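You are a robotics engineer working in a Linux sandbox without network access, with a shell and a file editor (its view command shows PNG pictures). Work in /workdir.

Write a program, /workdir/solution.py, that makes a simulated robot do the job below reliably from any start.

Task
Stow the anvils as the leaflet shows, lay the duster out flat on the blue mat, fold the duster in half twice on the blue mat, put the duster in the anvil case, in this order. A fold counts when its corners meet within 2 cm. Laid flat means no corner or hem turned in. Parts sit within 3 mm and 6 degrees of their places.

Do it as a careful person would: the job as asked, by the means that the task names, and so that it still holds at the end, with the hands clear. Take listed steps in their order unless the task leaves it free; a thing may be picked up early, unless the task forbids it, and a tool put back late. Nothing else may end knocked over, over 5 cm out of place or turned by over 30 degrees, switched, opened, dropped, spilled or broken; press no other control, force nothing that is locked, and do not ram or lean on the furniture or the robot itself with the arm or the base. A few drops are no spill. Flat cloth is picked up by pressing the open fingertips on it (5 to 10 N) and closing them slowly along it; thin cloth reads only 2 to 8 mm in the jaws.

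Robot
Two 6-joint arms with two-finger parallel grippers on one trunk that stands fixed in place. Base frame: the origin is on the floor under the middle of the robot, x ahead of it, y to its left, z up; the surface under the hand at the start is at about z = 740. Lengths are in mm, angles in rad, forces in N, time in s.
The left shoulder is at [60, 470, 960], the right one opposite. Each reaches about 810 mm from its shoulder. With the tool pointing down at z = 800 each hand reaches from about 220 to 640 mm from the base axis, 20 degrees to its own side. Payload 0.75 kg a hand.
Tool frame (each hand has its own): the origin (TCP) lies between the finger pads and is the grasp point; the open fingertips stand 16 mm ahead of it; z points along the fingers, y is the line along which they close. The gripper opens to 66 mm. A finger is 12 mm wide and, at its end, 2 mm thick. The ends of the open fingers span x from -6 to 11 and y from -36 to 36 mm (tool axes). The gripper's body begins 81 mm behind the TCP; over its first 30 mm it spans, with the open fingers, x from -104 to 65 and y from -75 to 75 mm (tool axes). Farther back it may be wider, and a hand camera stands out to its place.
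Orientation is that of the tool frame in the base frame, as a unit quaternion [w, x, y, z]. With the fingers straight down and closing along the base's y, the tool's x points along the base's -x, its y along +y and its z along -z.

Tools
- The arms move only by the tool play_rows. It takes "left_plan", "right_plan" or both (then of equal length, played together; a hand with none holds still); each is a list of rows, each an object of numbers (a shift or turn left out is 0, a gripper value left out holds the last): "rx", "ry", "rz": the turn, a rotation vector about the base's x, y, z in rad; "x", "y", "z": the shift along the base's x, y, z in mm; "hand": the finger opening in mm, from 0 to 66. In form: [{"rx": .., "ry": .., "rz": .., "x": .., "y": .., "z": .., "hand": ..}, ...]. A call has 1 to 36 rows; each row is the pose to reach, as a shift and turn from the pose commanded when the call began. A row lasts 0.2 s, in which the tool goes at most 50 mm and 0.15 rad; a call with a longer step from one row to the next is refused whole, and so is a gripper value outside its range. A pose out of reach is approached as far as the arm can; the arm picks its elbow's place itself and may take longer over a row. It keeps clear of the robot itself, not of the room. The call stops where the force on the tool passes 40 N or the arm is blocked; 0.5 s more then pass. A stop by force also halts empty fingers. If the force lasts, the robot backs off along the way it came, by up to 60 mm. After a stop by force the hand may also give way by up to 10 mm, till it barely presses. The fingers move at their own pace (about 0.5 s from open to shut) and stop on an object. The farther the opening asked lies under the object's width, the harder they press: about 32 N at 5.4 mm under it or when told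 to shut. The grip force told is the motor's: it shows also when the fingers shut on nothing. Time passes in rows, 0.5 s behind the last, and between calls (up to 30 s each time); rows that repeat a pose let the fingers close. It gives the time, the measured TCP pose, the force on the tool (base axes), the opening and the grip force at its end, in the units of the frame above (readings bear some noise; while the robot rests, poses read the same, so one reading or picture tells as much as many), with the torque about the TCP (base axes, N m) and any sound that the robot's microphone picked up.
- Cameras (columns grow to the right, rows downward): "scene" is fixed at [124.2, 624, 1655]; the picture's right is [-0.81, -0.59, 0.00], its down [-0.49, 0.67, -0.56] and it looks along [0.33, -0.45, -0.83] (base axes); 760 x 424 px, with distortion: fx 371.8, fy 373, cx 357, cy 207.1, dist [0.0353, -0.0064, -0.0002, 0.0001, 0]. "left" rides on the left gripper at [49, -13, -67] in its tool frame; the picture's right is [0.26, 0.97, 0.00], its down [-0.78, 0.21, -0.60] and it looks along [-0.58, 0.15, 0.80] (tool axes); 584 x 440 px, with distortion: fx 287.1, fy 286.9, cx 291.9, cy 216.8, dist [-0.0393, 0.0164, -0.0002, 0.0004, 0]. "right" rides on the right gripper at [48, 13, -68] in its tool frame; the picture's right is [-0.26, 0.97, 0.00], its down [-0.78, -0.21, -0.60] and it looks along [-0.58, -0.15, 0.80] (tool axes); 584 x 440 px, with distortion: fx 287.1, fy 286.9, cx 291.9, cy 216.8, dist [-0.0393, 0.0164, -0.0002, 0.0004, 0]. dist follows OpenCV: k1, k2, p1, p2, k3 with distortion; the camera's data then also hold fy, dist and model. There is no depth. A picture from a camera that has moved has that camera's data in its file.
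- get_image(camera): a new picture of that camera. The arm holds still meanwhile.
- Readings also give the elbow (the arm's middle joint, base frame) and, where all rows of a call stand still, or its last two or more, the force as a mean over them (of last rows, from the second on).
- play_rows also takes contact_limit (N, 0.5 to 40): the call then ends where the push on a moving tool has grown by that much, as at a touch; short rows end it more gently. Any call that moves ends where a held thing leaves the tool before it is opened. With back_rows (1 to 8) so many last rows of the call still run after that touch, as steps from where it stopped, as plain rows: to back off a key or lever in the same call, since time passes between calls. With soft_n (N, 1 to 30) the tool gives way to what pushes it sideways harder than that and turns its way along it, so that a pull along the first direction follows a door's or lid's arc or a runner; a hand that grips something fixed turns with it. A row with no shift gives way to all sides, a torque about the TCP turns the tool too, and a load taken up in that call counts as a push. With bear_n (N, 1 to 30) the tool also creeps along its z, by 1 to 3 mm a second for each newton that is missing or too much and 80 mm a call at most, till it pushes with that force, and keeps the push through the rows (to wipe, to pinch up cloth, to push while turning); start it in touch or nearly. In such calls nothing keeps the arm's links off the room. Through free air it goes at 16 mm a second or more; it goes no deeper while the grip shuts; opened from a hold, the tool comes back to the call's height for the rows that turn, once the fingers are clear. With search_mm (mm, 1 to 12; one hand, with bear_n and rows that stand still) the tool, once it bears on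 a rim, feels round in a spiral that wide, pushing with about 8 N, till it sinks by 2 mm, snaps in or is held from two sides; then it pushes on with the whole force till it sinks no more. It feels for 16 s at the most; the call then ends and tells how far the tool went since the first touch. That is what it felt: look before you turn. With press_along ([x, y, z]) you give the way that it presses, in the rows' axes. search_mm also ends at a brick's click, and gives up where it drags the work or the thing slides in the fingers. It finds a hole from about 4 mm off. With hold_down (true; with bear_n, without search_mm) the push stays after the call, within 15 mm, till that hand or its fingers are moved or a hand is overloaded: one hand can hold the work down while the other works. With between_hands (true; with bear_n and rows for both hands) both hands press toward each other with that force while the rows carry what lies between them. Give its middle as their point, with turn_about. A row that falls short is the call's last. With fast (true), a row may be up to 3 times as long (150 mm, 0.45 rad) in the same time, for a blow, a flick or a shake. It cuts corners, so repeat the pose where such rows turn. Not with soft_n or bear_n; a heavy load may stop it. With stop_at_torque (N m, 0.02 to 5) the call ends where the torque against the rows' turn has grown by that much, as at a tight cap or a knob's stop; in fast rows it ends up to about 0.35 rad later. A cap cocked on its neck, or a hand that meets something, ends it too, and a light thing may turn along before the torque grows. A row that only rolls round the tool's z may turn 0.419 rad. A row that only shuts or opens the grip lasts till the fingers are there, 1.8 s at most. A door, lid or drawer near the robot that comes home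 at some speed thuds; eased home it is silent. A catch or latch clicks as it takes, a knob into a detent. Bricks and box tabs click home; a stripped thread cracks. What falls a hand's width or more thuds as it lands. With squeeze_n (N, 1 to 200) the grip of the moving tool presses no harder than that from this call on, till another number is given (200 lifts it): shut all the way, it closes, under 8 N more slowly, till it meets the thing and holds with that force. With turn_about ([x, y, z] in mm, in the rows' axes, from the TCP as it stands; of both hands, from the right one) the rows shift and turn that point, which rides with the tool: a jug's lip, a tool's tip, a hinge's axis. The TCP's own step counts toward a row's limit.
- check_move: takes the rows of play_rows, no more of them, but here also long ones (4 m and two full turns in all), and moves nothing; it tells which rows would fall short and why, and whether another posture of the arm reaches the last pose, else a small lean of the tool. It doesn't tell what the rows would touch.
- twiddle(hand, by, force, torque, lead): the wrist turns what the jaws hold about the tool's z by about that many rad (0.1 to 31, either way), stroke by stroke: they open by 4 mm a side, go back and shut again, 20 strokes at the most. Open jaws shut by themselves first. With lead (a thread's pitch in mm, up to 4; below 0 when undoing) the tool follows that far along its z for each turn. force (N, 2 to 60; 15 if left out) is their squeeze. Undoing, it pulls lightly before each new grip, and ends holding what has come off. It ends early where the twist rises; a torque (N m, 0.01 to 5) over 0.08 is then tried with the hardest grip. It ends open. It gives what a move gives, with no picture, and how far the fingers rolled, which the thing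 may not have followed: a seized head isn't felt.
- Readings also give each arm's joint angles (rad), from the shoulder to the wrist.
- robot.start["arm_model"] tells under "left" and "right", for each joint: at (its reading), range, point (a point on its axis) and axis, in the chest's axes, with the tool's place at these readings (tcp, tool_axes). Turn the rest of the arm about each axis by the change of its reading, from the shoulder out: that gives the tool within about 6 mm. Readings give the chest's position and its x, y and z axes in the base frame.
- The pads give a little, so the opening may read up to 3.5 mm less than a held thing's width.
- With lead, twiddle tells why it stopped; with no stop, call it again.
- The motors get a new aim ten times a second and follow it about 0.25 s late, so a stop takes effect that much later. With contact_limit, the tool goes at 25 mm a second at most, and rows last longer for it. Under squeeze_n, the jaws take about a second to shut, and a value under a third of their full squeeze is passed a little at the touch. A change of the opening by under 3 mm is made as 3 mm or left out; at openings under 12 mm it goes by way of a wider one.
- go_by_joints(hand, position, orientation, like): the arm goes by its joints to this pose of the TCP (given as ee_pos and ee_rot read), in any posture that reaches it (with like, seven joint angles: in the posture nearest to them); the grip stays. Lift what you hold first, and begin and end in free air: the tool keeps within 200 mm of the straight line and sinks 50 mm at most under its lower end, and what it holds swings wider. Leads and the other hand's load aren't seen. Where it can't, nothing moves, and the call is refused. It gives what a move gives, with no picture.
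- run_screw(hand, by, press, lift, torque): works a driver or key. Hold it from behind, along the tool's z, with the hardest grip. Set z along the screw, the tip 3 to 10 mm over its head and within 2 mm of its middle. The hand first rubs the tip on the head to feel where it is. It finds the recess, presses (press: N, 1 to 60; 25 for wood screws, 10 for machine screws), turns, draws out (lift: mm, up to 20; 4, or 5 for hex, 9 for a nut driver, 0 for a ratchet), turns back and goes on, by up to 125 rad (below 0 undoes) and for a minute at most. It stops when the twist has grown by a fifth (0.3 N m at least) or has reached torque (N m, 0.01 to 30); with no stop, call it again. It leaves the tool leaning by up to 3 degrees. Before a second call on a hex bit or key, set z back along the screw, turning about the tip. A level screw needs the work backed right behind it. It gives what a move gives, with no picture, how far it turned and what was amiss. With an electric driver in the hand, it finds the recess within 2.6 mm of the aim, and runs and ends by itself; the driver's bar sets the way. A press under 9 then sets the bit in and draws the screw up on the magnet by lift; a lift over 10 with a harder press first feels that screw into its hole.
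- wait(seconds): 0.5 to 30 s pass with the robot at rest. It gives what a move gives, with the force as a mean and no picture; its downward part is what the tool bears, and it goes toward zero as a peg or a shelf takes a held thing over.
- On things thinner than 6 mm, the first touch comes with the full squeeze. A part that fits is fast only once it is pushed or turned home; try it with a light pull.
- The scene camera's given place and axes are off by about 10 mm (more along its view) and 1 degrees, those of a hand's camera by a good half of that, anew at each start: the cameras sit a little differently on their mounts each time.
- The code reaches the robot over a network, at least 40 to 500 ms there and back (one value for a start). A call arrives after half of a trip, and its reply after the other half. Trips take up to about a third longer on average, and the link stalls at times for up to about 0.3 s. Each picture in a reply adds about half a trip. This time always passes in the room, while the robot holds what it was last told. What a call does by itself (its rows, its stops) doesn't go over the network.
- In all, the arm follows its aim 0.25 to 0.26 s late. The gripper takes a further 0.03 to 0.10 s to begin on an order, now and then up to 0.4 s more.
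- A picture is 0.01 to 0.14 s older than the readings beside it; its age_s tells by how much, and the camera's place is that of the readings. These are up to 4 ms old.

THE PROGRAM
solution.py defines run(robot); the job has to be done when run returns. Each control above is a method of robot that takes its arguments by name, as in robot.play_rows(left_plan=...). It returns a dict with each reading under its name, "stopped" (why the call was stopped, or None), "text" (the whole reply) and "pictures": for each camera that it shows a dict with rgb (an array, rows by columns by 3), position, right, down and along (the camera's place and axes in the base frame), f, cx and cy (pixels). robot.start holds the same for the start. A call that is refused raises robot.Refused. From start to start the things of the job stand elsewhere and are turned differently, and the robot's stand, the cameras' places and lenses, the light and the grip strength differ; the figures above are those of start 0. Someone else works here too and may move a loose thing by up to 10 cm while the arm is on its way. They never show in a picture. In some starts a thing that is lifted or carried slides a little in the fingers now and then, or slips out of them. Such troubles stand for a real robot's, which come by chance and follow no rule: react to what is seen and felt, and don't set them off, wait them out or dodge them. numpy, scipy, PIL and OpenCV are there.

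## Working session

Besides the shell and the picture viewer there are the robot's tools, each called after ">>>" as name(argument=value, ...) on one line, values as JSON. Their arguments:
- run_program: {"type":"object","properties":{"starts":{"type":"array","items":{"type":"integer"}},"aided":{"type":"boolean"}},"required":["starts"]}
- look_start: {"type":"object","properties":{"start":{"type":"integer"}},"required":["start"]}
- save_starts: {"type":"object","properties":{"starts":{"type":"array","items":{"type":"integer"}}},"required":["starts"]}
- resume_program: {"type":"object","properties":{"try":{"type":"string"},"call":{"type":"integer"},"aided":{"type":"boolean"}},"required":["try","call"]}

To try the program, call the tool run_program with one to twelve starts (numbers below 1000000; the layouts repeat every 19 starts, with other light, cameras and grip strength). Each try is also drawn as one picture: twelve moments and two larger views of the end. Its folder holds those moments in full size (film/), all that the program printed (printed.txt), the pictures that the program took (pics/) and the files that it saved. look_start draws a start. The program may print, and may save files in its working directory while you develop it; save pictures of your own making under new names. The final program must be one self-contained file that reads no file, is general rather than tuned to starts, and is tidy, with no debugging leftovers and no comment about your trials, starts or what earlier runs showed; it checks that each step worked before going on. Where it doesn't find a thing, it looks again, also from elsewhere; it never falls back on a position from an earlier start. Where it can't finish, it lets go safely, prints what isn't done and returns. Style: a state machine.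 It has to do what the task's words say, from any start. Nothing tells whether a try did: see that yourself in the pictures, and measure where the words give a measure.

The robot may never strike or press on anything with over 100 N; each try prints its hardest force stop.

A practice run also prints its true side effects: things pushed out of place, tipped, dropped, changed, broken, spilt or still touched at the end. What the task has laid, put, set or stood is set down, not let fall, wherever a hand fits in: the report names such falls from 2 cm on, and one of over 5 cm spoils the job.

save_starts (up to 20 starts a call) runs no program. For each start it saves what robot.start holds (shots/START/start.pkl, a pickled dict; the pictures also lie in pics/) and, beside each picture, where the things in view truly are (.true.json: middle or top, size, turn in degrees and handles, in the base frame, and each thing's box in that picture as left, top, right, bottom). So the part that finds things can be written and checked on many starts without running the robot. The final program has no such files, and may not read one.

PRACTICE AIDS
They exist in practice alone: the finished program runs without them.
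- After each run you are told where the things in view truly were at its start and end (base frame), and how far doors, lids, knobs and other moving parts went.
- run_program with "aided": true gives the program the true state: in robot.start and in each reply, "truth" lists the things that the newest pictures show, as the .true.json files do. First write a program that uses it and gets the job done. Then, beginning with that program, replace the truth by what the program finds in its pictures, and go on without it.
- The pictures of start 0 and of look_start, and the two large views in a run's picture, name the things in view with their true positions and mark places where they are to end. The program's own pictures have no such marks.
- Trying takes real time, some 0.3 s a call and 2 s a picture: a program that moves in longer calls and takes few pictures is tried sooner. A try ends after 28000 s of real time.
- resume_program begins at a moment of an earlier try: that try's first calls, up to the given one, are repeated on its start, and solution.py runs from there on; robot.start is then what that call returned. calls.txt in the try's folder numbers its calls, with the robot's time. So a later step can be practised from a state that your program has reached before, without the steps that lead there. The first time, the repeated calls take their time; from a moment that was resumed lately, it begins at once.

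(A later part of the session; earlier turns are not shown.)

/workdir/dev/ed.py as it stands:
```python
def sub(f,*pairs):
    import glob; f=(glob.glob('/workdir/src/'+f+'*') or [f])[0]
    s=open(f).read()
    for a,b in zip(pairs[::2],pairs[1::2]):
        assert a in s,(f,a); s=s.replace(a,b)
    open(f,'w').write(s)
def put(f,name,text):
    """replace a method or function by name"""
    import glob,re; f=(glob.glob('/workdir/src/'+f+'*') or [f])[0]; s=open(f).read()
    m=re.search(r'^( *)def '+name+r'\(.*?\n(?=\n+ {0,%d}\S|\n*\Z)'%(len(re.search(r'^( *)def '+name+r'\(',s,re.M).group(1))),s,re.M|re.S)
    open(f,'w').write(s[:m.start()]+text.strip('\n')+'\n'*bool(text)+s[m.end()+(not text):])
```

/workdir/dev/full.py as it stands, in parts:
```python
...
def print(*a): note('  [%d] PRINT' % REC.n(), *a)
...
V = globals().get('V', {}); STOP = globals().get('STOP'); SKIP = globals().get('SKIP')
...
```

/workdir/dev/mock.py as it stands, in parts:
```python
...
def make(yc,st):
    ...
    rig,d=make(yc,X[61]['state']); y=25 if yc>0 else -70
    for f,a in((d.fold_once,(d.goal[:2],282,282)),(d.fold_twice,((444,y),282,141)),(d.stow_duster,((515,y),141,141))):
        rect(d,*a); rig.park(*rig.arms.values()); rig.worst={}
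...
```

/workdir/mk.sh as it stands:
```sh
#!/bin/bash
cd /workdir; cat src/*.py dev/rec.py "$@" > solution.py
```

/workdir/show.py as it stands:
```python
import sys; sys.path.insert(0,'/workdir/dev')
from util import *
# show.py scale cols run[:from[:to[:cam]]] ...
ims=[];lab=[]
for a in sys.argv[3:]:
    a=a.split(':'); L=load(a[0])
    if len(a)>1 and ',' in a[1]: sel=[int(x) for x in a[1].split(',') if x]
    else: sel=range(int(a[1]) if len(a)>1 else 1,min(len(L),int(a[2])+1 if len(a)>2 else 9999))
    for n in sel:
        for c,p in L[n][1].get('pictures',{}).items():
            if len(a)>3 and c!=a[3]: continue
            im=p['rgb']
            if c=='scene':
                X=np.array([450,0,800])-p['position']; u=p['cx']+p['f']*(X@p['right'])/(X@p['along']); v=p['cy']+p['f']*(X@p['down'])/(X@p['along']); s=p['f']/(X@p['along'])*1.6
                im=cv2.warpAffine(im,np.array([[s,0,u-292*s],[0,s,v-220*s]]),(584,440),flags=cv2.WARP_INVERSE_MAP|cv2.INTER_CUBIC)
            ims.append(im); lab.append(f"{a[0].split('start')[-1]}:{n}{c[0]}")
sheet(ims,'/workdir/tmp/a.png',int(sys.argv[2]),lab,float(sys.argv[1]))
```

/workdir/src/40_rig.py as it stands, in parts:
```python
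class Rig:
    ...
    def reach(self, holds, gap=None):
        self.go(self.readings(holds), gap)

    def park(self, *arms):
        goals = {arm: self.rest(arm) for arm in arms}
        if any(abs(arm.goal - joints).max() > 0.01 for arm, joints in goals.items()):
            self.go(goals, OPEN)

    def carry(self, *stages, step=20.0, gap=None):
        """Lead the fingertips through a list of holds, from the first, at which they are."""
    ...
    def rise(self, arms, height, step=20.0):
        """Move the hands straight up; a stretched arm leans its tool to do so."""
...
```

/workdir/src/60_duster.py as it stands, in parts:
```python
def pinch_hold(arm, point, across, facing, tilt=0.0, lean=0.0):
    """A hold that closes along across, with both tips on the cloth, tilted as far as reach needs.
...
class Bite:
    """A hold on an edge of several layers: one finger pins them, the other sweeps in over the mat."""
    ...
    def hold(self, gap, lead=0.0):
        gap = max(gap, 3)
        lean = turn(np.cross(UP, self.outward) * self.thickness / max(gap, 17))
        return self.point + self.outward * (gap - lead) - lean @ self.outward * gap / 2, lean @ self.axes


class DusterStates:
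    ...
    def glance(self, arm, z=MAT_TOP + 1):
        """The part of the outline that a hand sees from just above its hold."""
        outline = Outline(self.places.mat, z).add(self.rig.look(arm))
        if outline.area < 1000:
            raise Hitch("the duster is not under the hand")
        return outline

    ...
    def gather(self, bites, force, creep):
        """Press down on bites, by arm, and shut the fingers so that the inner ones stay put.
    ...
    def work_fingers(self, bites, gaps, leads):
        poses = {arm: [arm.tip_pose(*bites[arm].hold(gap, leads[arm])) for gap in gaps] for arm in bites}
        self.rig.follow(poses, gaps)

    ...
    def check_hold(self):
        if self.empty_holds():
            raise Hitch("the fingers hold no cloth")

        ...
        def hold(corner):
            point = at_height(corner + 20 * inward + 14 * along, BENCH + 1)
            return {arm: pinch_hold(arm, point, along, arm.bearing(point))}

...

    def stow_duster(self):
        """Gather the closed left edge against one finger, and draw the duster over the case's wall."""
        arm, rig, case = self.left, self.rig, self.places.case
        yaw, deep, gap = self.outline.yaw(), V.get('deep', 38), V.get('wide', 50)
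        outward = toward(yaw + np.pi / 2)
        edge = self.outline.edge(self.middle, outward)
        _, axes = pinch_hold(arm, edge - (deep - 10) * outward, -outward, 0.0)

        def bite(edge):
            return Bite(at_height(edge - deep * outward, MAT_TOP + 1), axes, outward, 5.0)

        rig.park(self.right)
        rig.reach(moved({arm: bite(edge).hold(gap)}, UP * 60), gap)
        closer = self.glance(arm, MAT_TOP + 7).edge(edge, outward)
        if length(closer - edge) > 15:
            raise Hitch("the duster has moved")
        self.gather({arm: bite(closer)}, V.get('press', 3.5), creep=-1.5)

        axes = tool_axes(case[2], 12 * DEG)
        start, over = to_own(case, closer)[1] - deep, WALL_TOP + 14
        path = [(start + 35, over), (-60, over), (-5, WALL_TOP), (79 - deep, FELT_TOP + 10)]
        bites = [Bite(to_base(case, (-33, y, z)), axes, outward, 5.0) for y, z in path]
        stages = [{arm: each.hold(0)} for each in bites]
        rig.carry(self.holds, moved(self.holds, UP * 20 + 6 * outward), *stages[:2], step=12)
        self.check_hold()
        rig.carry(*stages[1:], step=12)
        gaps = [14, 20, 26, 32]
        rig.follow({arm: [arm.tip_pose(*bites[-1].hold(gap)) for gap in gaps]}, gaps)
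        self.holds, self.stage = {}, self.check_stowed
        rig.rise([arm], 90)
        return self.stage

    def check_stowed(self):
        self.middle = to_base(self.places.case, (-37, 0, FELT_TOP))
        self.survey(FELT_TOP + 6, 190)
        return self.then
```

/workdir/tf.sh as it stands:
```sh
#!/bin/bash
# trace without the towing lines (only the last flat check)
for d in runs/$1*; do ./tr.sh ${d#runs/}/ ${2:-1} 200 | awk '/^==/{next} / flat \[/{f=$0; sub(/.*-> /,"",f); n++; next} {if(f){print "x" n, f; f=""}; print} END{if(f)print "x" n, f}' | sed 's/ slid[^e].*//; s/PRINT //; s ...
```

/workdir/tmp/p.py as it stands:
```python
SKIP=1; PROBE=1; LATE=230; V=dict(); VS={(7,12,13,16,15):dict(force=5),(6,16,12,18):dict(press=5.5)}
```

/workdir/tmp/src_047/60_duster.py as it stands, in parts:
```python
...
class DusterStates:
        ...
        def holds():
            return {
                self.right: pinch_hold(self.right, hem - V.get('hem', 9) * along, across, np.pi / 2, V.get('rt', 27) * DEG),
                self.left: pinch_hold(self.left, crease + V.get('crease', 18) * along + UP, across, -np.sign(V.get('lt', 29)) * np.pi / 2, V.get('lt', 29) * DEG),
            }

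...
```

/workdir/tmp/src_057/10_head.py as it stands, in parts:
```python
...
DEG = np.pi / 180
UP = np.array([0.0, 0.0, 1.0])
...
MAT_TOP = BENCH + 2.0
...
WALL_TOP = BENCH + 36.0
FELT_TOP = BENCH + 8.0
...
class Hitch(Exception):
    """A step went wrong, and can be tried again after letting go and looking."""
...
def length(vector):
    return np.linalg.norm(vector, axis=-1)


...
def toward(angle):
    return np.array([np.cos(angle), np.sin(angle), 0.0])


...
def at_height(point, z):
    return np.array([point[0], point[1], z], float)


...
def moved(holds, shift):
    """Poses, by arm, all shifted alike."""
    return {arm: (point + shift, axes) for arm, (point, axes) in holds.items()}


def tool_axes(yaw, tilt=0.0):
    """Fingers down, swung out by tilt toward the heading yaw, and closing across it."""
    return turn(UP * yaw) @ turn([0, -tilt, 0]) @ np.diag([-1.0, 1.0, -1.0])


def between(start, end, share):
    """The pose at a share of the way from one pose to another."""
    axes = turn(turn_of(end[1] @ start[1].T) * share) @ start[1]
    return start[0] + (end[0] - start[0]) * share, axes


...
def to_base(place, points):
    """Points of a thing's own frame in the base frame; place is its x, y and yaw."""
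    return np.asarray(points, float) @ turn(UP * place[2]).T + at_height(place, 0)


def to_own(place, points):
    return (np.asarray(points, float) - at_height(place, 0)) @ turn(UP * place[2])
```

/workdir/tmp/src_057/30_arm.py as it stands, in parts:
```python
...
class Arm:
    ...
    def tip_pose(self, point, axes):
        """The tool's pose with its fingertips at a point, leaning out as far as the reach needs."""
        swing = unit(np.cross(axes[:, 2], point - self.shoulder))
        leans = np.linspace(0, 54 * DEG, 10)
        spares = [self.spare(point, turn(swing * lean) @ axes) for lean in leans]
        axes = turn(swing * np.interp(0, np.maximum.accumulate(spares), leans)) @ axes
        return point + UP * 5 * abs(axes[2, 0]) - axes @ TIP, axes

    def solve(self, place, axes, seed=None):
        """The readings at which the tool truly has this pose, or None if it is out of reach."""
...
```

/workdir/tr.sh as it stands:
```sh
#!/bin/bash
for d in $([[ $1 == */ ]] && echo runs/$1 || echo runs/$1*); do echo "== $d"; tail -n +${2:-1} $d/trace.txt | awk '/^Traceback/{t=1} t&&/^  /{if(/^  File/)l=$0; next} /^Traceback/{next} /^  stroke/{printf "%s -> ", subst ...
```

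>>> run_program(starts=[20,36,22,26,29,31,32,34,35,37,25,33], aided=true)

```text
start 20: the program ran to its end; ended at 246 s after 119 calls; force stops 0; side effects: none; picture: runs/060_start20/film.png
truly, at the start (base frame, mm): flat anvil middle [389.0, 484.0, 760.0], turned -168.0 degrees; vee anvil middle [293.0, 381.0, 763.0], turned -87.0 degrees; ball anvil middle [297.0, 320.0, 765.0], turned -93.0 degrees; spot anvil middle [302.0, 258.0, 767.0], turned 33.0 degrees; duster middle [490.0, -374.0, 734.0], its own corners [[356.0, -469.0, 668.0], [636.0, -470.0, 688.0], [619.0, -232.0, 741.0], [338.0, -255.0, 741.0]], 86% lying open; blue mat top [485.0, -25.0, 742.0], turned -90.0 degrees; anvil case top [488.0, 295.0, 748.0], turned -90.0 degrees; anvil case middle [525.0, 295.0, 760.0], turned -90.0 degrees
truly, at the end (base frame, mm): flat anvil middle [389.0, 484.0, 760.0], turned -168.0 degrees; vee anvil middle [293.0, 381.0, 763.0], turned -87.0 degrees; ball anvil middle [297.0, 320.0, 765.0], turned -93.0 degrees; spot anvil middle [302.0, 258.0, 767.0], turned 33.0 degrees; duster middle [471.0, -31.0, 748.0], its own corners [[286.0, -78.0, 743.0], [535.0, -203.0, 744.0], [586.0, -34.0, 745.0], [381.0, 70.0, 743.0]], 71% lying open; blue mat top [485.0, -25.0, 742.0], turned -90.0 degrees; anvil case top [488.0, 295.0, 748.0], turned -90.0 degrees; anvil case middle [525.0, 295.0, 760.0], turned -90.0 degrees

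start 36: the program ran to its end; ended at 354 s after 196 calls; force stops 0; side effects: none; picture: runs/060_start36/film.png
truly, at the start (base frame, mm): flat anvil middle [307.0, 267.0, 760.0], turned -108.0 degrees; vee anvil middle [317.0, 395.0, 763.0], turned 34.0 degrees; ball anvil middle [460.0, 499.0, 765.0], turned -53.0 degrees; spot anvil middle [298.0, 194.0, 767.0], turned 86.0 degrees; duster middle [494.0, -379.0, 733.0], its own corners [[318.0, -471.0, 713.0], [590.0, -468.0, 644.0], [664.0, -286.0, 741.0], [390.0, -219.0, 744.0]], 86% lying open; blue mat top [485.0, -25.0, 742.0], turned -90.0 degrees; anvil case top [488.0, 295.0, 748.0], turned -90.0 degrees; anvil case middle [525.0, 295.0, 760.0], turned -90.0 degrees
truly, at the end (base frame, mm): flat anvil middle [307.0, 267.0, 760.0], turned -108.0 degrees; vee anvil middle [317.0, 395.0, 763.0], turned 34.0 degrees; ball anvil middle [460.0, 499.0, 765.0], turned -53.0 degrees; spot anvil middle [298.0, 194.0, 767.0], turned 86.0 degrees; duster middle [480.0, 295.0, 753.0], its own corners [[557.0, 221.0, 758.0], [537.0, 227.0, 751.0], [534.0, 226.0, 749.0], [543.0, 231.0, 765.0]], 28% lying open; blue mat top [485.0, -25.0, 742.0], turned -90.0 degrees; anvil case top [488.0, 295.0, 748.0], turned -90.0 degrees; anvil case middle [525.0, 295.0, 760.0], turned -90.0 degrees

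start 22: the program ran to its end; ended at 262 s after 150 calls; force stops 0; side effects: none; picture: runs/060_start22/film.png
truly, at the start (base frame, mm): flat anvil middle [303.0, 350.0, 760.0], turned -96.0 degrees; vee anvil middle [337.0, 555.0, 763.0], turned -157.0 degrees; ball anvil middle [510.0, 568.0, 765.0], turned 74.0 degrees; spot anvil middle [321.0, 433.0, 767.0], turned -15.0 degrees; duster middle [546.0, -207.0, 741.0], its own corners [[472.0, -396.0, 723.0], [729.0, -286.0, 742.0], [618.0, -25.0, 743.0], [361.0, -139.0, 741.0]], 100% lying open; blue mat top [485.0, 75.0, 742.0], turned -90.0 degrees; anvil case top [488.0, 395.0, 748.0], turned -90.0 degrees; anvil case middle [525.0, 395.0, 760.0], turned -90.0 degrees
truly, at the end (base frame, mm): flat anvil middle [303.0, 350.0, 760.0], turned -96.0 degrees; vee anvil middle [337.0, 555.0, 763.0], turned -157.0 degrees; ball anvil middle [510.0, 568.0, 765.0], turned 74.0 degrees; spot anvil middle [321.0, 433.0, 767.0], turned -15.0 degrees; duster middle [490.0, 400.0, 754.0], its own corners [[572.0, 337.0, 751.0], [545.0, 341.0, 751.0], [541.0, 322.0, 749.0], [561.0, 350.0, 764.0]], 27% lying open; blue mat top [485.0, 75.0, 742.0], turned -90.0 degrees; anvil case top [488.0, 395.0, 748.0], turned -90.0 degrees; anvil case middle [525.0, 395.0, 760.0], turned -90.0 degrees

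start 26: the program ran to its end; ended at 291 s after 151 calls; force stops 0; side effects: none; picture: runs/060_start26/film.png
truly, at the start (base frame, mm): flat anvil middle [291.0, 264.0, 760.0], turned -109.0 degrees; vee anvil middle [445.0, 455.0, 763.0], turned -130.0 degrees; ball anvil middle [340.0, 328.0, 765.0], turned 49.0 degrees; spot anvil middle [307.0, 194.0, 767.0], turned -101.0 degrees; duster middle [468.0, -336.0, 740.0], its own corners [[348.0, -487.0, 708.0], [625.0, -459.0, 742.0], [584.0, -179.0, 743.0], [306.0, -224.0, 743.0]], 100% lying open; blue mat top [485.0, -25.0, 742.0], turned -90.0 degrees; anvil case top [488.0, 295.0, 748.0], turned -90.0 degrees; anvil case middle [525.0, 295.0, 760.0], turned -90.0 degrees
truly, at the end (base frame, mm): flat anvil middle [291.0, 264.0, 760.0], turned -109.0 degrees; vee anvil middle [445.0, 455.0, 763.0], turned -130.0 degrees; ball anvil middle [340.0, 328.0, 765.0], turned 49.0 degrees; spot anvil middle [307.0, 194.0, 767.0], turned -101.0 degrees; duster middle [480.0, 291.0, 755.0], its own corners [[544.0, 213.0, 754.0], [536.0, 222.0, 751.0], [534.0, 218.0, 749.0], [534.0, 220.0, 766.0]], 26% lying open; blue mat top [485.0, -25.0, 742.0], turned -90.0 degrees; anvil case top [488.0, 295.0, 748.0], turned -90.0 degrees; anvil case middle [525.0, 295.0, 760.0], turned -90.0 degrees

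start 29: the program ran to its end; ended at 286 s after 151 calls; force stops 0; side effects: none; picture: runs/060_start29/film.png
truly, at the start (base frame, mm): flat anvil middle [314.0, 291.0, 760.0], turned 90.0 degrees; vee anvil middle [487.0, 513.0, 763.0], turned -97.0 degrees; ball anvil middle [331.0, 349.0, 765.0], turned -163.0 degrees; spot anvil middle [402.0, 443.0, 767.0], turned 95.0 degrees; duster middle [520.0, -276.0, 741.0], its own corners [[395.0, -440.0, 741.0], [674.0, -403.0, 742.0], [641.0, -121.0, 743.0], [362.0, -158.0, 743.0]], 100% lying open; blue mat top [485.0, -25.0, 742.0], turned -90.0 degrees; anvil case top [488.0, 295.0, 748.0], turned -90.0 degrees; anvil case middle [525.0, 295.0, 760.0], turned -90.0 degrees
truly, at the end (base frame, mm): flat anvil middle [314.0, 291.0, 760.0], turned 90.0 degrees; vee anvil middle [487.0, 513.0, 763.0], turned -97.0 degrees; ball anvil middle [331.0, 349.0, 765.0], turned -163.0 degrees; spot anvil middle [402.0, 443.0, 767.0], turned 95.0 degrees; duster middle [479.0, 296.0, 755.0], its own corners [[542.0, 220.0, 752.0], [530.0, 223.0, 751.0], [525.0, 211.0, 749.0], [534.0, 231.0, 768.0]], 26% lying open; blue mat top [485.0, -25.0, 742.0], turned -90.0 degrees; anvil case top [488.0, 295.0, 748.0], turned -90.0 degrees; anvil case middle [525.0, 295.0, 760.0], turned -90.0 degrees

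start 31: the program ran to its end; ended at 292 s after 155 calls; force stops 0; side effects: none; picture: runs/060_start31/film.png
truly, at the start (base frame, mm): flat anvil middle [311.0, 203.0, 760.0], turned -113.0 degrees; vee anvil middle [361.0, 377.0, 763.0], turned -47.0 degrees; ball anvil middle [484.0, 415.0, 765.0], turned 87.0 degrees; spot anvil middle [315.0, 99.0, 767.0], turned -71.0 degrees; duster middle [481.0, -409.0, 741.0], its own corners [[334.0, -554.0, 741.0], [616.0, -556.0, 742.0], [623.0, -273.0, 743.0], [341.0, -270.0, 743.0]], 100% lying open; blue mat top [485.0, -125.0, 742.0], turned -90.0 degrees; anvil case top [488.0, 195.0, 748.0], turned -90.0 degrees; anvil case middle [525.0, 195.0, 760.0], turned -90.0 degrees
truly, at the end (base frame, mm): flat anvil middle [311.0, 203.0, 760.0], turned -113.0 degrees; vee anvil middle [361.0, 377.0, 763.0], turned -47.0 degrees; ball anvil middle [484.0, 415.0, 765.0], turned 87.0 degrees; spot anvil middle [315.0, 99.0, 767.0], turned -71.0 degrees; duster middle [492.0, 154.0, 760.0], its own corners [[580.0, 127.0, 756.0], [468.0, 55.0, 748.0], [461.0, 41.0, 743.0], [559.0, 143.0, 763.0]], 35% lying open; blue mat top [485.0, -125.0, 742.0], turned -90.0 degrees; anvil case top [488.0, 195.0, 748.0], turned -90.0 degrees; anvil case middle [525.0, 195.0, 760.0], turned -90.0 degrees

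start 32: the program ran to its end; ended at 365 s after 186 calls; force stops 0; side effects: none; picture: runs/060_start32/film.png
truly, at the start (base frame, mm): flat anvil middle [312.0, 223.0, 760.0], turned -93.0 degrees; vee anvil middle [311.0, 330.0, 763.0], turned 54.0 degrees; ball anvil middle [324.0, 406.0, 765.0], turned -50.0 degrees; spot anvil middle [292.0, 152.0, 767.0], turned -79.0 degrees; duster middle [540.0, -428.0, 734.0], its own corners [[354.0, -520.0, 733.0], [618.0, -519.0, 637.0], [718.0, -352.0, 741.0], [452.0, -257.0, 745.0]], 88% lying open; blue mat top [485.0, -75.0, 742.0], turned -90.0 degrees; anvil case top [488.0, 245.0, 748.0], turned -90.0 degrees; anvil case middle [525.0, 245.0, 760.0], turned -90.0 degrees
truly, at the end (base frame, mm): flat anvil middle [312.0, 223.0, 760.0], turned -93.0 degrees; vee anvil middle [311.0, 330.0, 763.0], turned 54.0 degrees; ball anvil middle [324.0, 406.0, 765.0], turned -50.0 degrees; spot anvil middle [292.0, 152.0, 767.0], turned -79.0 degrees; duster middle [482.0, 247.0, 755.0], its own corners [[538.0, 166.0, 753.0], [541.0, 182.0, 749.0], [527.0, 164.0, 749.0], [536.0, 178.0, 768.0]], 26% lying open; blue mat top [485.0, -75.0, 742.0], turned -90.0 degrees; anvil case top [488.0, 245.0, 748.0], turned -90.0 degrees; anvil case middle [525.0, 245.0, 760.0], turned -90.0 degrees

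start 34: the program ran to its end; ended at 344 s after 189 calls; force stops 0; side effects: none; picture: runs/060_start34/film.png
truly, at the start (base frame, mm): flat anvil middle [382.0, 478.0, 760.0], turned -124.0 degrees; vee anvil middle [306.0, 382.0, 763.0], turned -98.0 degrees; ball anvil middle [312.0, 297.0, 765.0], turned -10.0 degrees; spot anvil middle [345.0, 242.0, 767.0], turned -94.0 degrees; duster middle [437.0, -294.0, 741.0], its own corners [[254.0, -390.0, 741.0], [523.0, -475.0, 741.0], [613.0, -206.0, 743.0], [344.0, -121.0, 743.0]], 100% lying open; blue mat top [485.0, -25.0, 742.0], turned -90.0 degrees; anvil case top [488.0, 295.0, 748.0], turned -90.0 degrees; anvil case middle [525.0, 295.0, 760.0], turned -90.0 degrees; brass test panel middle [697.0, 630.0, 810.0], turned -90.0 degrees; red terminal nut middle [620.0, 645.0, 751.0], turned 90.0 degrees
truly, at the end (base frame, mm): flat anvil middle [382.0, 478.0, 760.0], turned -124.0 degrees; vee anvil middle [306.0, 382.0, 763.0], turned -98.0 degrees; ball anvil middle [312.0, 297.0, 765.0], turned -10.0 degrees; spot anvil middle [345.0, 242.0, 767.0], turned -94.0 degrees; duster middle [475.0, 284.0, 754.0], its own corners [[523.0, 205.0, 752.0], [535.0, 215.0, 751.0], [510.0, 200.0, 770.0], [531.0, 219.0, 768.0]], 28% lying open; anvil case top [488.0, 295.0, 748.0], turned -90.0 degrees; anvil case middle [525.0, 295.0, 760.0], turned -90.0 degrees

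start 35: the program ran to its end; ended at 324 s after 165 calls; force stops 0; side effects: none; picture: runs/060_start35/film.png
truly, at the start (base frame, mm): flat anvil middle [348.0, 309.0, 760.0], turned -92.0 degrees; vee anvil middle [470.0, 465.0, 763.0], turned -107.0 degrees; ball anvil middle [310.0, 400.0, 765.0], turned -49.0 degrees; spot anvil middle [354.0, 219.0, 767.0], turned -111.0 degrees; duster middle [484.0, -308.0, 741.0], its own corners [[316.0, -428.0, 741.0], [594.0, -475.0, 741.0], [645.0, -196.0, 743.0], [368.0, -149.0, 743.0]], 100% lying open; blue mat top [485.0, -25.0, 742.0], turned -90.0 degrees; anvil case top [488.0, 295.0, 748.0], turned -90.0 degrees; anvil case middle [525.0, 295.0, 760.0], turned -90.0 degrees
truly, at the end (base frame, mm): flat anvil middle [348.0, 309.0, 760.0], turned -92.0 degrees; vee anvil middle [470.0, 465.0, 763.0], turned -107.0 degrees; ball anvil middle [310.0, 400.0, 765.0], turned -49.0 degrees; spot anvil middle [354.0, 219.0, 767.0], turned -111.0 degrees; duster middle [479.0, 290.0, 754.0], its own corners [[539.0, 211.0, 749.0], [540.0, 236.0, 749.0], [504.0, 200.0, 766.0], [550.0, 229.0, 757.0]], 28% lying open; blue mat top [485.0, -25.0, 742.0], turned -90.0 degrees; anvil case top [488.0, 295.0, 748.0], turned -90.0 degrees; anvil case middle [525.0, 295.0, 760.0], turned -90.0 degrees

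start 37: the program ran to its end; ended at 247 s after 109 calls; force stops 0; side effects: none; picture: runs/060_start37/film.png
truly, at the start (base frame, mm): flat anvil middle [304.0, 293.0, 760.0], turned -167.0 degrees; vee anvil middle [319.0, 435.0, 763.0], turned -145.0 degrees; ball anvil middle [399.0, 439.0, 765.0], turned 133.0 degrees; spot anvil middle [320.0, 231.0, 767.0], turned -116.0 degrees; duster middle [464.0, -344.0, 739.0], its own corners [[270.0, -417.0, 741.0], [524.0, -475.0, 670.0], [649.0, -280.0, 741.0], [393.0, -161.0, 743.0]], 100% lying open; blue mat top [485.0, -25.0, 742.0], turned -90.0 degrees; anvil case top [488.0, 295.0, 748.0], turned -90.0 degrees; anvil case middle [525.0, 295.0, 760.0], turned -90.0 degrees
truly, at the end (base frame, mm): flat anvil middle [304.0, 293.0, 760.0], turned -167.0 degrees; vee anvil middle [319.0, 435.0, 763.0], turned -145.0 degrees; ball anvil middle [399.0, 439.0, 765.0], turned 133.0 degrees; spot anvil middle [320.0, 231.0, 767.0], turned -116.0 degrees; duster middle [429.0, -53.0, 743.0], its own corners [[274.0, -186.0, 743.0], [552.0, -209.0, 744.0], [577.0, 73.0, 743.0], [298.0, 96.0, 743.0]], 100% lying open; blue mat top [485.0, -25.0, 742.0], turned -90.0 degrees; anvil case top [488.0, 295.0, 748.0], turned -90.0 degrees; anvil case middle [525.0, 295.0, 760.0], turned -90.0 degrees

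start 25: the program ran to its end; ended at 349 s after 179 calls; force stops 0; side effects: none; picture: runs/060_start25/film.png
truly, at the start (base frame, mm): flat anvil middle [343.0, 164.0, 760.0], turned -93.0 degrees; vee anvil middle [349.0, 400.0, 763.0], turned 170.0 degrees; ball anvil middle [328.0, 241.0, 765.0], turned -102.0 degrees; spot anvil middle [299.0, 110.0, 767.0], turned -85.0 degrees; duster middle [524.0, -404.0, 741.0], its own corners [[336.0, -491.0, 741.0], [600.0, -587.0, 734.0], [702.0, -324.0, 741.0], [439.0, -227.0, 743.0]], 100% lying open; blue mat top [485.0, -125.0, 742.0], turned -90.0 degrees; anvil case top [488.0, 195.0, 748.0], turned -90.0 degrees; anvil case middle [525.0, 195.0, 760.0], turned -90.0 degrees
truly, at the end (base frame, mm): flat anvil middle [343.0, 164.0, 760.0], turned -93.0 degrees; vee anvil middle [349.0, 400.0, 763.0], turned 170.0 degrees; ball anvil middle [328.0, 241.0, 765.0], turned -102.0 degrees; spot anvil middle [299.0, 110.0, 767.0], turned -85.0 degrees; duster middle [482.0, 192.0, 754.0], its own corners [[545.0, 114.0, 752.0], [537.0, 118.0, 751.0], [536.0, 118.0, 749.0], [530.0, 120.0, 766.0]], 26% lying open; blue mat top [485.0, -125.0, 742.0], turned -90.0 degrees; anvil case top [488.0, 195.0, 748.0], turned -90.0 degrees; anvil case middle [525.0, 195.0, 760.0], turned -90.0 degrees

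start 33: the program ran to its end; ended at 289 s after 158 calls; force stops 0; side effects: none; picture: runs/060_start33/film.png
truly, at the start (base frame, mm): flat anvil middle [290.0, 165.0, 760.0], turned -98.0 degrees; vee anvil middle [392.0, 418.0, 763.0], turned 86.0 degrees; ball anvil middle [300.0, 245.0, 765.0], turned -101.0 degrees; spot anvil middle [346.0, 164.0, 767.0], turned -105.0 degrees; duster middle [553.0, -424.0, 740.0], its own corners [[365.0, -511.0, 741.0], [629.0, -587.0, 703.0], [732.0, -344.0, 741.0], [468.0, -247.0, 743.0]], 100% lying open; blue mat top [485.0, -125.0, 742.0], turned -90.0 degrees; anvil case top [488.0, 195.0, 748.0], turned -90.0 degrees; anvil case middle [525.0, 195.0, 760.0], turned -90.0 degrees
truly, at the end (base frame, mm): vee anvil middle [392.0, 418.0, 763.0], turned 86.0 degrees; spot anvil middle [346.0, 164.0, 767.0], turned -105.0 degrees; duster middle [475.0, 186.0, 755.0], its own corners [[537.0, 106.0, 750.0], [532.0, 119.0, 750.0], [520.0, 105.0, 749.0], [533.0, 118.0, 766.0]], 27% lying open; blue mat top [485.0, -125.0, 742.0], turned -90.0 degrees; anvil case top [488.0, 195.0, 748.0], turned -90.0 degrees; anvil case middle [525.0, 195.0, 760.0], turned -90.0 degrees
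```

```bash
cd /workdir; ./tf.sh 060 1 130 | grep -v "CLOSE\|^x[0-9] .*t[0-9]* $\|smooth_d"; python dev/g2.py 060 | cut -c1-200
```

```text
layout 1
12 lift_corner check_flat
x11 113 flat [341 312] 53.4 [459 -62] -28 t25 
layout 3
82 first 38.0 D-A [-5 -9] C-B [-4 -2] 
l [101 28] 11@89 -> 91 first 38.1 D-A [-5 -9] C-B [-3 -1] 
 flip 2.7/26 4.2/26 DA-R [-7 -24 -1] [-0 -15 -6] CB-R [31 -27] [34 -25]
 freed CDA-B [-2 -2 1] [20 -2 2] [7 14 16] MAX 25
125 second 19.1 [532 33] 1 [-1 -1 1] [20 -2 0] [14 13 14] t20 MAX 24 
 pinched 4.6 [-1 -1] [23 -3] [15 10]
 hangs 4.4 [2 16] [26 15] [19 19]
147 stowed 20.3 [495 396] 1 [4 19 2] [31 15 2] [20 28 15] t34 MAX 38 
layout 6 press=5.5
106 first 37.5 D-A [-3 -8] C-B [-3 -10] 
r [99 33] 8@92 -> 115 first 37.4 D-A [2 -10] C-B [2 -1] 
 flip 8.5/32 2.9/33 DA-R [1 -20 25] [-1 -13 -3] CB-R [32 -25] [31 -23]
 freed CDA-B [1 -2 2] [14 4 3] [-15 8 19] MAX 33
151 second 18.2 [524 -65] 3 [1 -2 2] [14 4 2] [0 6 17] t26 MAX 21 
 pinched 3.8 [-1 -7] [8 -8] [-9 -6]
 hangs 3.8 [1 -3] [9 -7] [-7 -4]
175 stowed 19.4 [486 186] -8 [1 -0 2] [9 -4 3] [-6 2 17] t36 MAX 21 
layout 7 force=5
81 first 37.8 D-A [-3 -9] C-B [-2 -11] 
r [100 31] 8@90 -> 89 first 37.8 D-A [2 -10] C-B [2 -3] 
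 flip 2.6/33 4.0/34 DA-R [-6 -26 7] [-2 -16 -5] CB-R [34 -24] [32 -22]
 freed CDA-B [2 -2 2] [5 -6 14] [-14 2 19] MAX 24
125 second 18.8 [527 -57] -0 [2 -2 2] [8 -8 8] [0 1 17] t22 MAX 17 
 pinched 5.3 [2 -6] [9 -14] [-0 -5]
 hangs 3.3 [1 2] [7 -7] [-0 -3]
148 stowed 19.6 [492 284] -9 [2 4 2] [10 -5 5] [0 2 17] t35 MAX 17 
layout 10
80 first 38.1 D-A [-5 -7] C-B [-4 -7] 
r [100 33] 9@92 -> 89 first 37.9 D-A [2 -9] C-B [2 5] 
 flip 2.8/32 3.7/32 DA-R [-1 -14 19] [0 -14 -5] CB-R [35 -21] [34 -24]
 freed CDA-B [1 3 2] [8 5 4] [-14 8 19] MAX 27
123 second 18.3 [529 -57] 4 [1 3 2] [11 3 2] [5 9 17] t29 MAX 20 
 pinched 3.6 [-1 -0] [9 -1] [3 9]
 hangs 3.5 [3 12] [13 10] [7 12]
148 stowed 20.2 [476 297] -8 [5 12 2] [17 9 3] [9 20 19] t39 MAX 29 
layout 12 force=5 press=5.5
75 first 37.9 D-A [-5 -9] C-B [-3 -5] 
r [100 32] 8@91 -> 84 first 38.1 D-A [3 -12] C-B [4 9] 
 flip 3.0/8 3.0/6 DA-R [-0 -24 24] [-1 -3 -6] CB-R [31 -20] [30 -25]
 freed CDA-B [1 5 2] [36 5 0] [5 18 15] MAX 37
125 second 20.3 [547 -64] 5 [1 4 2] [35 -1 0] [6 11 14] t25 MAX 35 
 pinched 2.3 [-1 -0] [36 0] [9 8]
 hangs 2.3 [-1 12] [110 114] [83 114]
149 stowed 26.0 [498 162] 13 [7 14 5] [118 88 13] [97 103 20] t46 MAX 147 
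layout 13 force=5
 EMPTY 92 right
109 first 37.9 D-A [-3 -11] C-B [-1 -4] 
r [100 33] 6@92 -> 121 first 38.0 D-A [4 -13] C-B [5 5] 
 flip 2.8/33 3.7/5 DA-R [4 -31 11] [-2 -17 -4] CB-R [35 -21] [30 -24]
 freed CDA-B [5 3 2] [2 -5 10] [-16 9 22] MAX 30
158 second 18.6 [531 -56] 1 [5 3 0] [4 -8 3] [2 4 19] t24 MAX 20 
 pinched 3.2 [5 2] [1 -14] [-6 -3]
 hangs 3.0 [12 17] [7 1] [3 6]
182 stowed 20.3 [486 245] -10 [14 18 0] [11 2 4] [9 14 19] t38 MAX 25 
layout 14
85 first 38.0 D-A [-4 -8] C-B [-2 -1] 
r [101 30] 9@90 -> 94 first 38.2 D-A [4 -11] C-B [5 11] 
 flip 3.1/24 3.7/6 DA-R [0 -27 20] [-2 -12 -3] CB-R [32 -20] [29 -27]
 freed CDA-B [4 7 1] [7 -2 2] [-11 9 17] MAX 26
129 second 18.7 [525 -78] -1 [4 7 1] [9 -5 2] [4 6 16] t24 MAX 18 
 pinched 3.4 [4 4] [7 -10] [1 2]
 hangs 3.1 [8 12] [13 -1] [7 6]
153 stowed 20.2 [478 183] -8 [12 14 1] [17 1 1] [13 13 17] t34 MAX 25 
layout 15 force=5
102 first 37.9 D-A [-4 -7] C-B [-3 -4] 
r [101 33] 9@91 -> 111 first 38.1 D-A [4 -11] C-B [5 7] 
r [99 30] 11@91 -> 119 first 38.9 D-A [16 -16] C-B [14 26] 
r [99 38] 19@93 -> 125 first 39.9 D-A [20 -17] C-B [18 32] 
 flip 2.9/25 3.1/26 DA-R [11 -7 1] [-1 -11 -4] CB-R [48 -7] [34 -37]
 freed CDA-B [15 29 2] [-4 24 2] [-12 28 27] MAX 41
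161 second 19.9 [531 -52] 6 [15 30 2] [5 25 -1] [4 23 23] t23 MAX 34 
 pinched 2.9 [15 24] [7 21] [4 19]
 hangs 2.9 [21 27] [8 16] [14 26]
184 stowed 20.9 [480 282] -7 [25 15 -19] [13 5 -18] [21 19 -2] t34 MAX 35 
layout 16 force=5 press=5.5
79 first 37.9 D-A [-3 -10] C-B [-3 -3] 
r [100 31] 9@91 -> 87 first 38.1 D-A [3 -12] C-B [3 8] 
r [99 31] 11@91 -> 94 first 38.9 D-A [12 -15] C-B [10 24] 
r [100 36] 15@93 -> 100 first 40.0 D-A [23 -18] C-B [18 42] 
 flip 3.0/33 3.6/8 DA-R [4 -18 16] [-0 -4 3] CB-R [50 -3] [29 -44]
 freed CDA-B [21 41 0] [20 18 8] [23 38 23] MAX 50
136 second 20.7 [542 -51] 5 [21 41 0] [23 16 0] [32 35 9] t20 MAX 48 
 pinched 3.3 [21 38] [24 14] [30 34]
 hangs 3.3 [31 40] [28 14] [39 30]
159 stowed 22.1 [487 283] -9 [36 36 -17] [35 11 -17] [46 29 -9] t39 MAX 55 
layout 17
14 lift_corner check_flat
120 first 38.0 D-A [-6 -10] C-B [-6 -12] 
r [100 33] 12@92 -> 129 first 37.6 D-A [1 -13] C-B [1 1] 
 flip 5.2/28 3.2/33 DA-R [-3 -26 2] [-1 -4 -4] CB-R [34 -24] [34 -24]
 freed CDA-B [0 -1 3] [10 -2 15] [-9 14 20] MAX 26
168 second 18.7 [536 -50] 4 [1 -1 2] [18 -3 6] [9 12 15] t21 MAX 21 
 pinched 3.6 [0 -5] [17 -8] [7 5]
 hangs 2.8 [2 -1] [19 -6] [9 1]
191 stowed 20.3 [483 299] -1 [3 1 2] [23 -5 9] [9 5 16] t26 MAX 25 
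layout 18 press=5.5
22 lane  16 shut  18 land  23 | L 111 107 113 | u/2   4 yD  -9 | x  30  34 z  15 yaw  -4 rise   4 pin  50 7.9  45 brush 18.4 | D  20  -1 A  14  13
25 lane  15 shut  17 land  23 | L 110 109 114 | u/2   4 yD -10 | x  34  30 z  16 yaw   2 rise   0 pin  48 5.9  45 brush 9.7 | D  14   4 A   0   6
26 lane  17 shut  20 land  23 | L 111 110 111 | u/2   3 yD -10 | x  35  32 z  17 yaw   1 rise   0 pin  46 6.6  45 brush 10.4 | D   8  -8 A   0   1
29 lane  11 shut  18 land  24 | L 112 109 116 | u/2   7 yD  -9 | x  35  32 z  17 yaw   2 rise   0 pin  45 8.0  43 brush 11.7 | D  11   3 A   5   9
31 lane  13 shut  16 land  24 | L 110 109 114 | u/2  11 yD -12 | x  42  29 z  17 yaw   2 rise   1 pin  41 6.4  42 brush 10.4 | D  35  -1 A   6  11
32 lane  15 shut  18 land  25 | L 109 108 115 | u/2   9 yD -13 | x  34  30 z  16 yaw   1 rise   0 pin  46 7.7  43 brush 11.6 | D   4  -8 A   2   4
33 lane  15 shut  16 land  27 | L 109 107 116 | u/2  11 yD -11 | x  33  31 z  18 yaw   0 rise   0 pin  47 6.9  44 brush 10.7 | D   9  -5 A   4   6
34 lane  10 shut  15 land  36 | L 108 107 127 | u/2  24 yD -17 | x  34  32 z  15 yaw   5 rise   0 pin  45 7.8  44 brush 12.9 | D   5  25 A   4  23
35 lane   8 shut  16 land  41 | L 106 104 128 | u/2  30 yD -18 | x  32  33 z  17 yaw   6 rise   0 pin  48 6.1  46 brush 11.6 | D  23  16 A  32  35
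36 lane  12 shut  15 land  25 | L 107 107 113 | u/2   7 yD -13 | x  35  33 z  16 yaw   3 rise   0 pin  46 7.5  43 brush 12.2 | D  18  -4 A   9  12
```

```bash
cd /workdir; cat > tmp/q.py <<'EOF'
import sys; sys.path.insert(0,'/workdir/dev')
from mock import *
rig,d=make(-25,X[61]['state']); a=d.left; print((a.limits/DEG).round())
for p,yaw,t in (((470,-60,745),-90,33),((470,-60,745),90,-33),((470,35,745),-90,10),((488,240,760),-180,0),((488,340,760),-180,0),((488,340,760),0,0)):
    q=a.solve(*a.tip_pose(np.array(p,float),tool_axes(yaw*DEG,t*DEG))); print(p,yaw,None if q is None else (q/DEG).round())
EOF
python tmp/q.py; ./tr.sh 060_start20 | cut -c1-110 | head -40; ./tr.sh 060_start37 | cut -c1-110 | head -40
```

```text
[[-175.  175.]
 [-104.   70.]
 [   2.  178.]
 [-175.  175.]
 [-105.  126.]
 [-175.  175.]]
(470, -60, 745) -90 [ 46.  65.  46.  31.  46. -63.]
(470, -60, 745) 90 [ 45.  64.  49.  32.  44. 115.]
(470, 35, 745) -90 [ 45.  60.  49.   8.  63. -51.]
(488, 240, 760) -180 [  29.   40.   86.    0.   53. -153.]
(488, 340, 760) -180 [  17.   34.   98.    0.   47. -165.]
(488, 340, 760) 0 [17. 35. 95.  0. 48. 15.]
== runs/060_start20
layout 1
9 flat [349 360] 61.5 [489 -352] 1 t1 
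12 lift_corner check_flat
21 flat [391 378] 73.4 [422 -311] -17 t24 
r [36 121] 50@71 -> 31 flat [387 371] 73.3 [450 -281] -10 t17 
r [-116 124] 56@127 -> 35 smooth_duster check_flat
41 flat [388 393] 75.3 [422 -245] -10 t16 
r [121 73] 20@16 -> 51 flat [380 392] 74.8 [440 -242] -8 t18 
r [36 122] 10@77 -> 61 flat [376 389] 74.4 [445 -238] -8 t17 
r [-0 122] 80@77 -> 72 flat [368 355] 65.2 [466 -170] -12 t21 
r [-36 121] 20@77 -> 81 flat [365 347] 63.7 [467 -163] -13 t22 
r [-36 122] 30@78 -> 91 flat [361 332] 60.0 [465 -144] -15 t24 
l [-36 121] 90@78 -> 102 flat [345 315] 53.5 [461 -73] -24 t23 
l [-73 121] 30@73 -> 113 flat [341 312] 53.4 [459 -62] -28 t25 
== runs/060_start37
layout 18 press=5.5
9 flat [403 346] 71.7 [454 -321] -27 t0 
r [-122 121] 30@100 -> 22 flat [401 364] 75.6 [442 -306] -29 t0 
r [0 121] 10@62 -> 32 flat [401 367] 76.0 [448 -308] -29 t0 
r [-36 122] 100@62 -> 44 flat [401 392] 76.2 [487 -233] -34 t1 
l [-121 121] 140@106 -> 55 flat [399 396] 76.9 [448 -109] -36 t0 
r [122 -36] 70@-29 -> 68 flat [396 393] 75.4 [501 -155] -31 t9 
l [-121 121] 160@156 -> 80 flat [396 395] 76.0 [486 -133] -22 t0 
l [-121 122] 120@157 -> 90 flat [396 396] 76.0 [451 -90] -12 t0 
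l [-122 122] 60@161 -> 101 flat [398 396] 76.1 [422 -62] -6 t0 
```

```bash
cd /workdir; cp -r src tmp/src_060; cat > tmp/e.py <<'EOF'
import sys; sys.path.insert(0,'/workdir/dev')
from ed import *
put('60','stow_duster','''
    def stow_duster(self):
        """Grip the second crease, which holds all four layers, and tow the duster over the case's wall."""
        arm, rig, case = self.left, self.rig, self.places.case
        outward, deep, gap = -toward(self.outline.yaw()), V.get('deep', 32), V.get('wide', 52)
        edge = self.outline.edge(self.middle + (0, V.get('lane', 5), 0), outward)
        _, axes = pinch_hold(arm, edge - deep * outward, -outward, -np.pi / 2)

        def bite(edge):
            return Bite(at_height(edge - deep * outward, MAT_TOP + 1), axes, outward, 4.0)

        rig.park(self.right)
        rig.reach(moved({arm: bite(edge).hold(gap)}, UP * 60), gap)
        closer = self.glance(arm, MAT_TOP + 12).edge(edge, outward)
        if length((closer - edge)[:2]) > 20:
            raise Hitch("the duster has moved")
        self.gather({arm: bite(closer)}, V.get('press', 3.5), creep=0.0)

        # The duster swings round behind the hand, which turns with it.
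        turned = tool_axes(case[2] - 168 * DEG, -8 * DEG)
        end = Bite(to_base(case, (-35, 74 - deep, FELT_TOP + 10)), turned, toward(np.pi / 2), 4.0)
        start, over = to_own(case, self.holds[arm][0]), WALL_TOP + 14
        path = (
            (start + (-8, 0, 20), 0.0), (at_height(start + (-40, 50, 0), over - 10), 0.35),
            ((-72, min(start[1] + 150, -105), over), 0.75), ((-55, -55, over), 0.95), ((-42, -5, WALL_TOP), 1.0),
        )  # fmt: skip
        stages = [{arm: (to_base(case, point), between(self.holds[arm], end.hold(0), share)[1])} for point, share in path]
        rig.carry(self.holds, *stages[:3], step=12)
        self.check_hold()
        rig.carry(*stages[2:], {arm: end.hold(0)}, step=12)
        self.check_hold()
        self.holds, self.stage = {}, self.check_stowed
        self.work_fingers({arm: end}, [14, 20, 26, 32], Counter())
        rig.rise([arm], 90)
        return self.stage
''')
EOF
python tmp/e.py; python dev/mock.py 2>&1 | cut -c1-150 | grep stow; echo "SKIP=1; PROBE=1; V=dict()" > tmp/p.py; ./mk.sh tmp/p.py tmp/resume.py dev/full.py
```

```text
-125 stow_duster {'jump': -6, 'plat': 121, 'case': 11, 'elbow': 56, 'wrist': 25, 'leaf': 197, 'room': 193}
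-25 stow_duster {'jump': -6, 'plat': 121, 'case': 11, 'elbow': 56, 'wrist': 25, 'leaf': 197, 'room': 193}
25 stow_duster {'jump': -6, 'plat': 124, 'case': 57, 'elbow': 55, 'wrist': 32, 'leaf': 220, 'room': 224}
75 stow_duster {'jump': -6, 'plat': 124, 'case': 94, 'elbow': 55, 'wrist': 32, 'leaf': 220, 'room': 224}
```

>>> resume_program(try="057_start2", call=132, aided=true)

```text
start 2: the program ran to its end; ended at 365 s after 30 calls; force stops 0; side effects: none; picture: runs/061_start2/film.png
truly, at the start (base frame, mm): flat anvil middle [375.0, 476.0, 760.0], turned 47.0 degrees; vee anvil middle [310.0, 388.0, 763.0], turned 111.0 degrees; ball anvil middle [336.0, 327.0, 765.0], turned -102.0 degrees; spot anvil middle [309.0, 252.0, 767.0], turned 49.0 degrees; duster middle [557.0, -354.0, 739.0], its own corners [[395.0, -478.0, 727.0], [673.0, -474.0, 687.0], [713.0, -237.0, 741.0], [434.0, -202.0, 743.0]], 98% lying open; blue mat top [485.0, -25.0, 742.0], turned -90.0 degrees; anvil case top [488.0, 295.0, 748.0], turned -90.0 degrees; anvil case middle [525.0, 295.0, 760.0], turned -90.0 degrees
truly, at the end (base frame, mm): flat anvil middle [375.0, 476.0, 760.0], turned 47.0 degrees; vee anvil middle [310.0, 388.0, 763.0], turned 111.0 degrees; ball anvil middle [336.0, 327.0, 765.0], turned -102.0 degrees; spot anvil middle [309.0, 252.0, 767.0], turned 49.0 degrees; duster middle [510.0, 297.0, 754.0], its own corners [[482.0, 203.0, 761.0], [482.0, 209.0, 753.0], [481.0, 204.0, 751.0], [475.0, 220.0, 766.0]], 26% lying open; blue mat top [485.0, -25.0, 742.0], turned -90.0 degrees; anvil case top [488.0, 295.0, 748.0], turned -90.0 degrees; anvil case middle [525.0, 295.0, 760.0], turned -90.0 degrees
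```

```bash
cd /workdir; cat runs/061*/trace.txt; python show.py 0.75 4 061_start2:1:60
```

```text
('057_start2', 132) {}
1 second_fold 18.6 [520. -54.] 5 [-2. -0.  2.] [ 6. -5.  8.] [-6.  3. 12.] t28 MAX 15 
  pinched 4.1 [2. 1.] [ 8. -5.] [-3. -0.]
  hangs 3.5 [-0.  2.] [ 1. -4.] [-4.  7.]
  pinched 3.5 [1. 4.] [ 1. -2.] [-4. 13.]
25 stowed 20.5 [500. 295.] 25 [1. 5. 2.] [ 1. -1. 10.] [-6. 16. 15.] t35 MAX 23 
```

View /workdir/tmp/a.png

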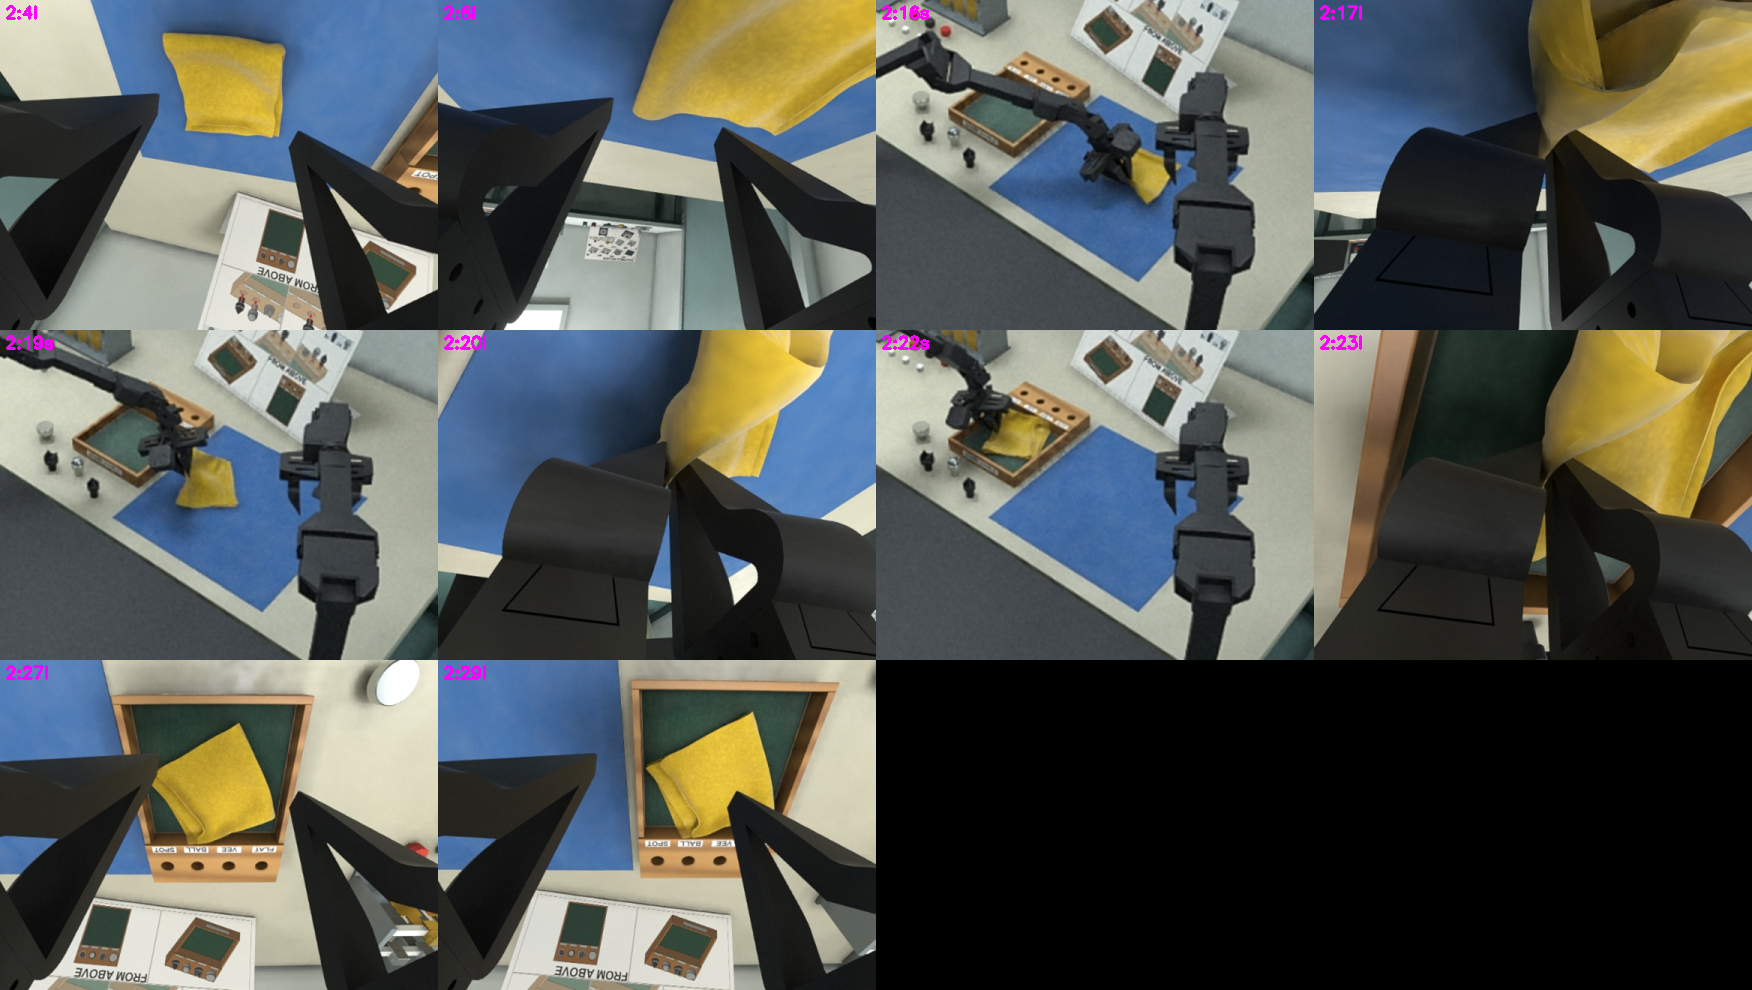

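```bash
cd /workdir; cat > tmp/e.py <<'EOF'
import sys; sys.path.insert(0,'/workdir/dev')
from ed import *
sub('60','''        rig.carry(self.holds, *stages[:3], step=12)
''','''        if V.get('hang'):
            turned = tool_axes(case[2] - 90 * DEG, 12 * DEG)
            end = Bite(to_base(case, (-114 + deep, 3, FELT_TOP + 10)), turned, toward(np.pi), 4.0)
            path = [start + (8, 0, 40), start + (55, 0, 110), at_height(start + (85, 10, 0), WALL_TOP + 140), (20, -30, WALL_TOP + 140), (30, 3, WALL_TOP + 135), (32, 3, FELT_TOP + 118), (-5, 3, FELT_TOP + 92), (-50, 3, FELT_TOP + 52)]
            stages = [{arm: (to_base(case, point), between(self.holds[arm], end.hold(0), min(i / 2, 1))[1])} for i, point in enumerate(path)]
        rig.carry(self.holds, *stages[:3], step=12)
''',"168 * DEG","174 * DEG")
EOF
python tmp/e.py; echo "SKIP=1; PROBE=1; V=dict(hang=1,lane=6)" > tmp/p.py; ./mk.sh tmp/p.py tmp/resume.py dev/full.py
```

```text
(no output)
```

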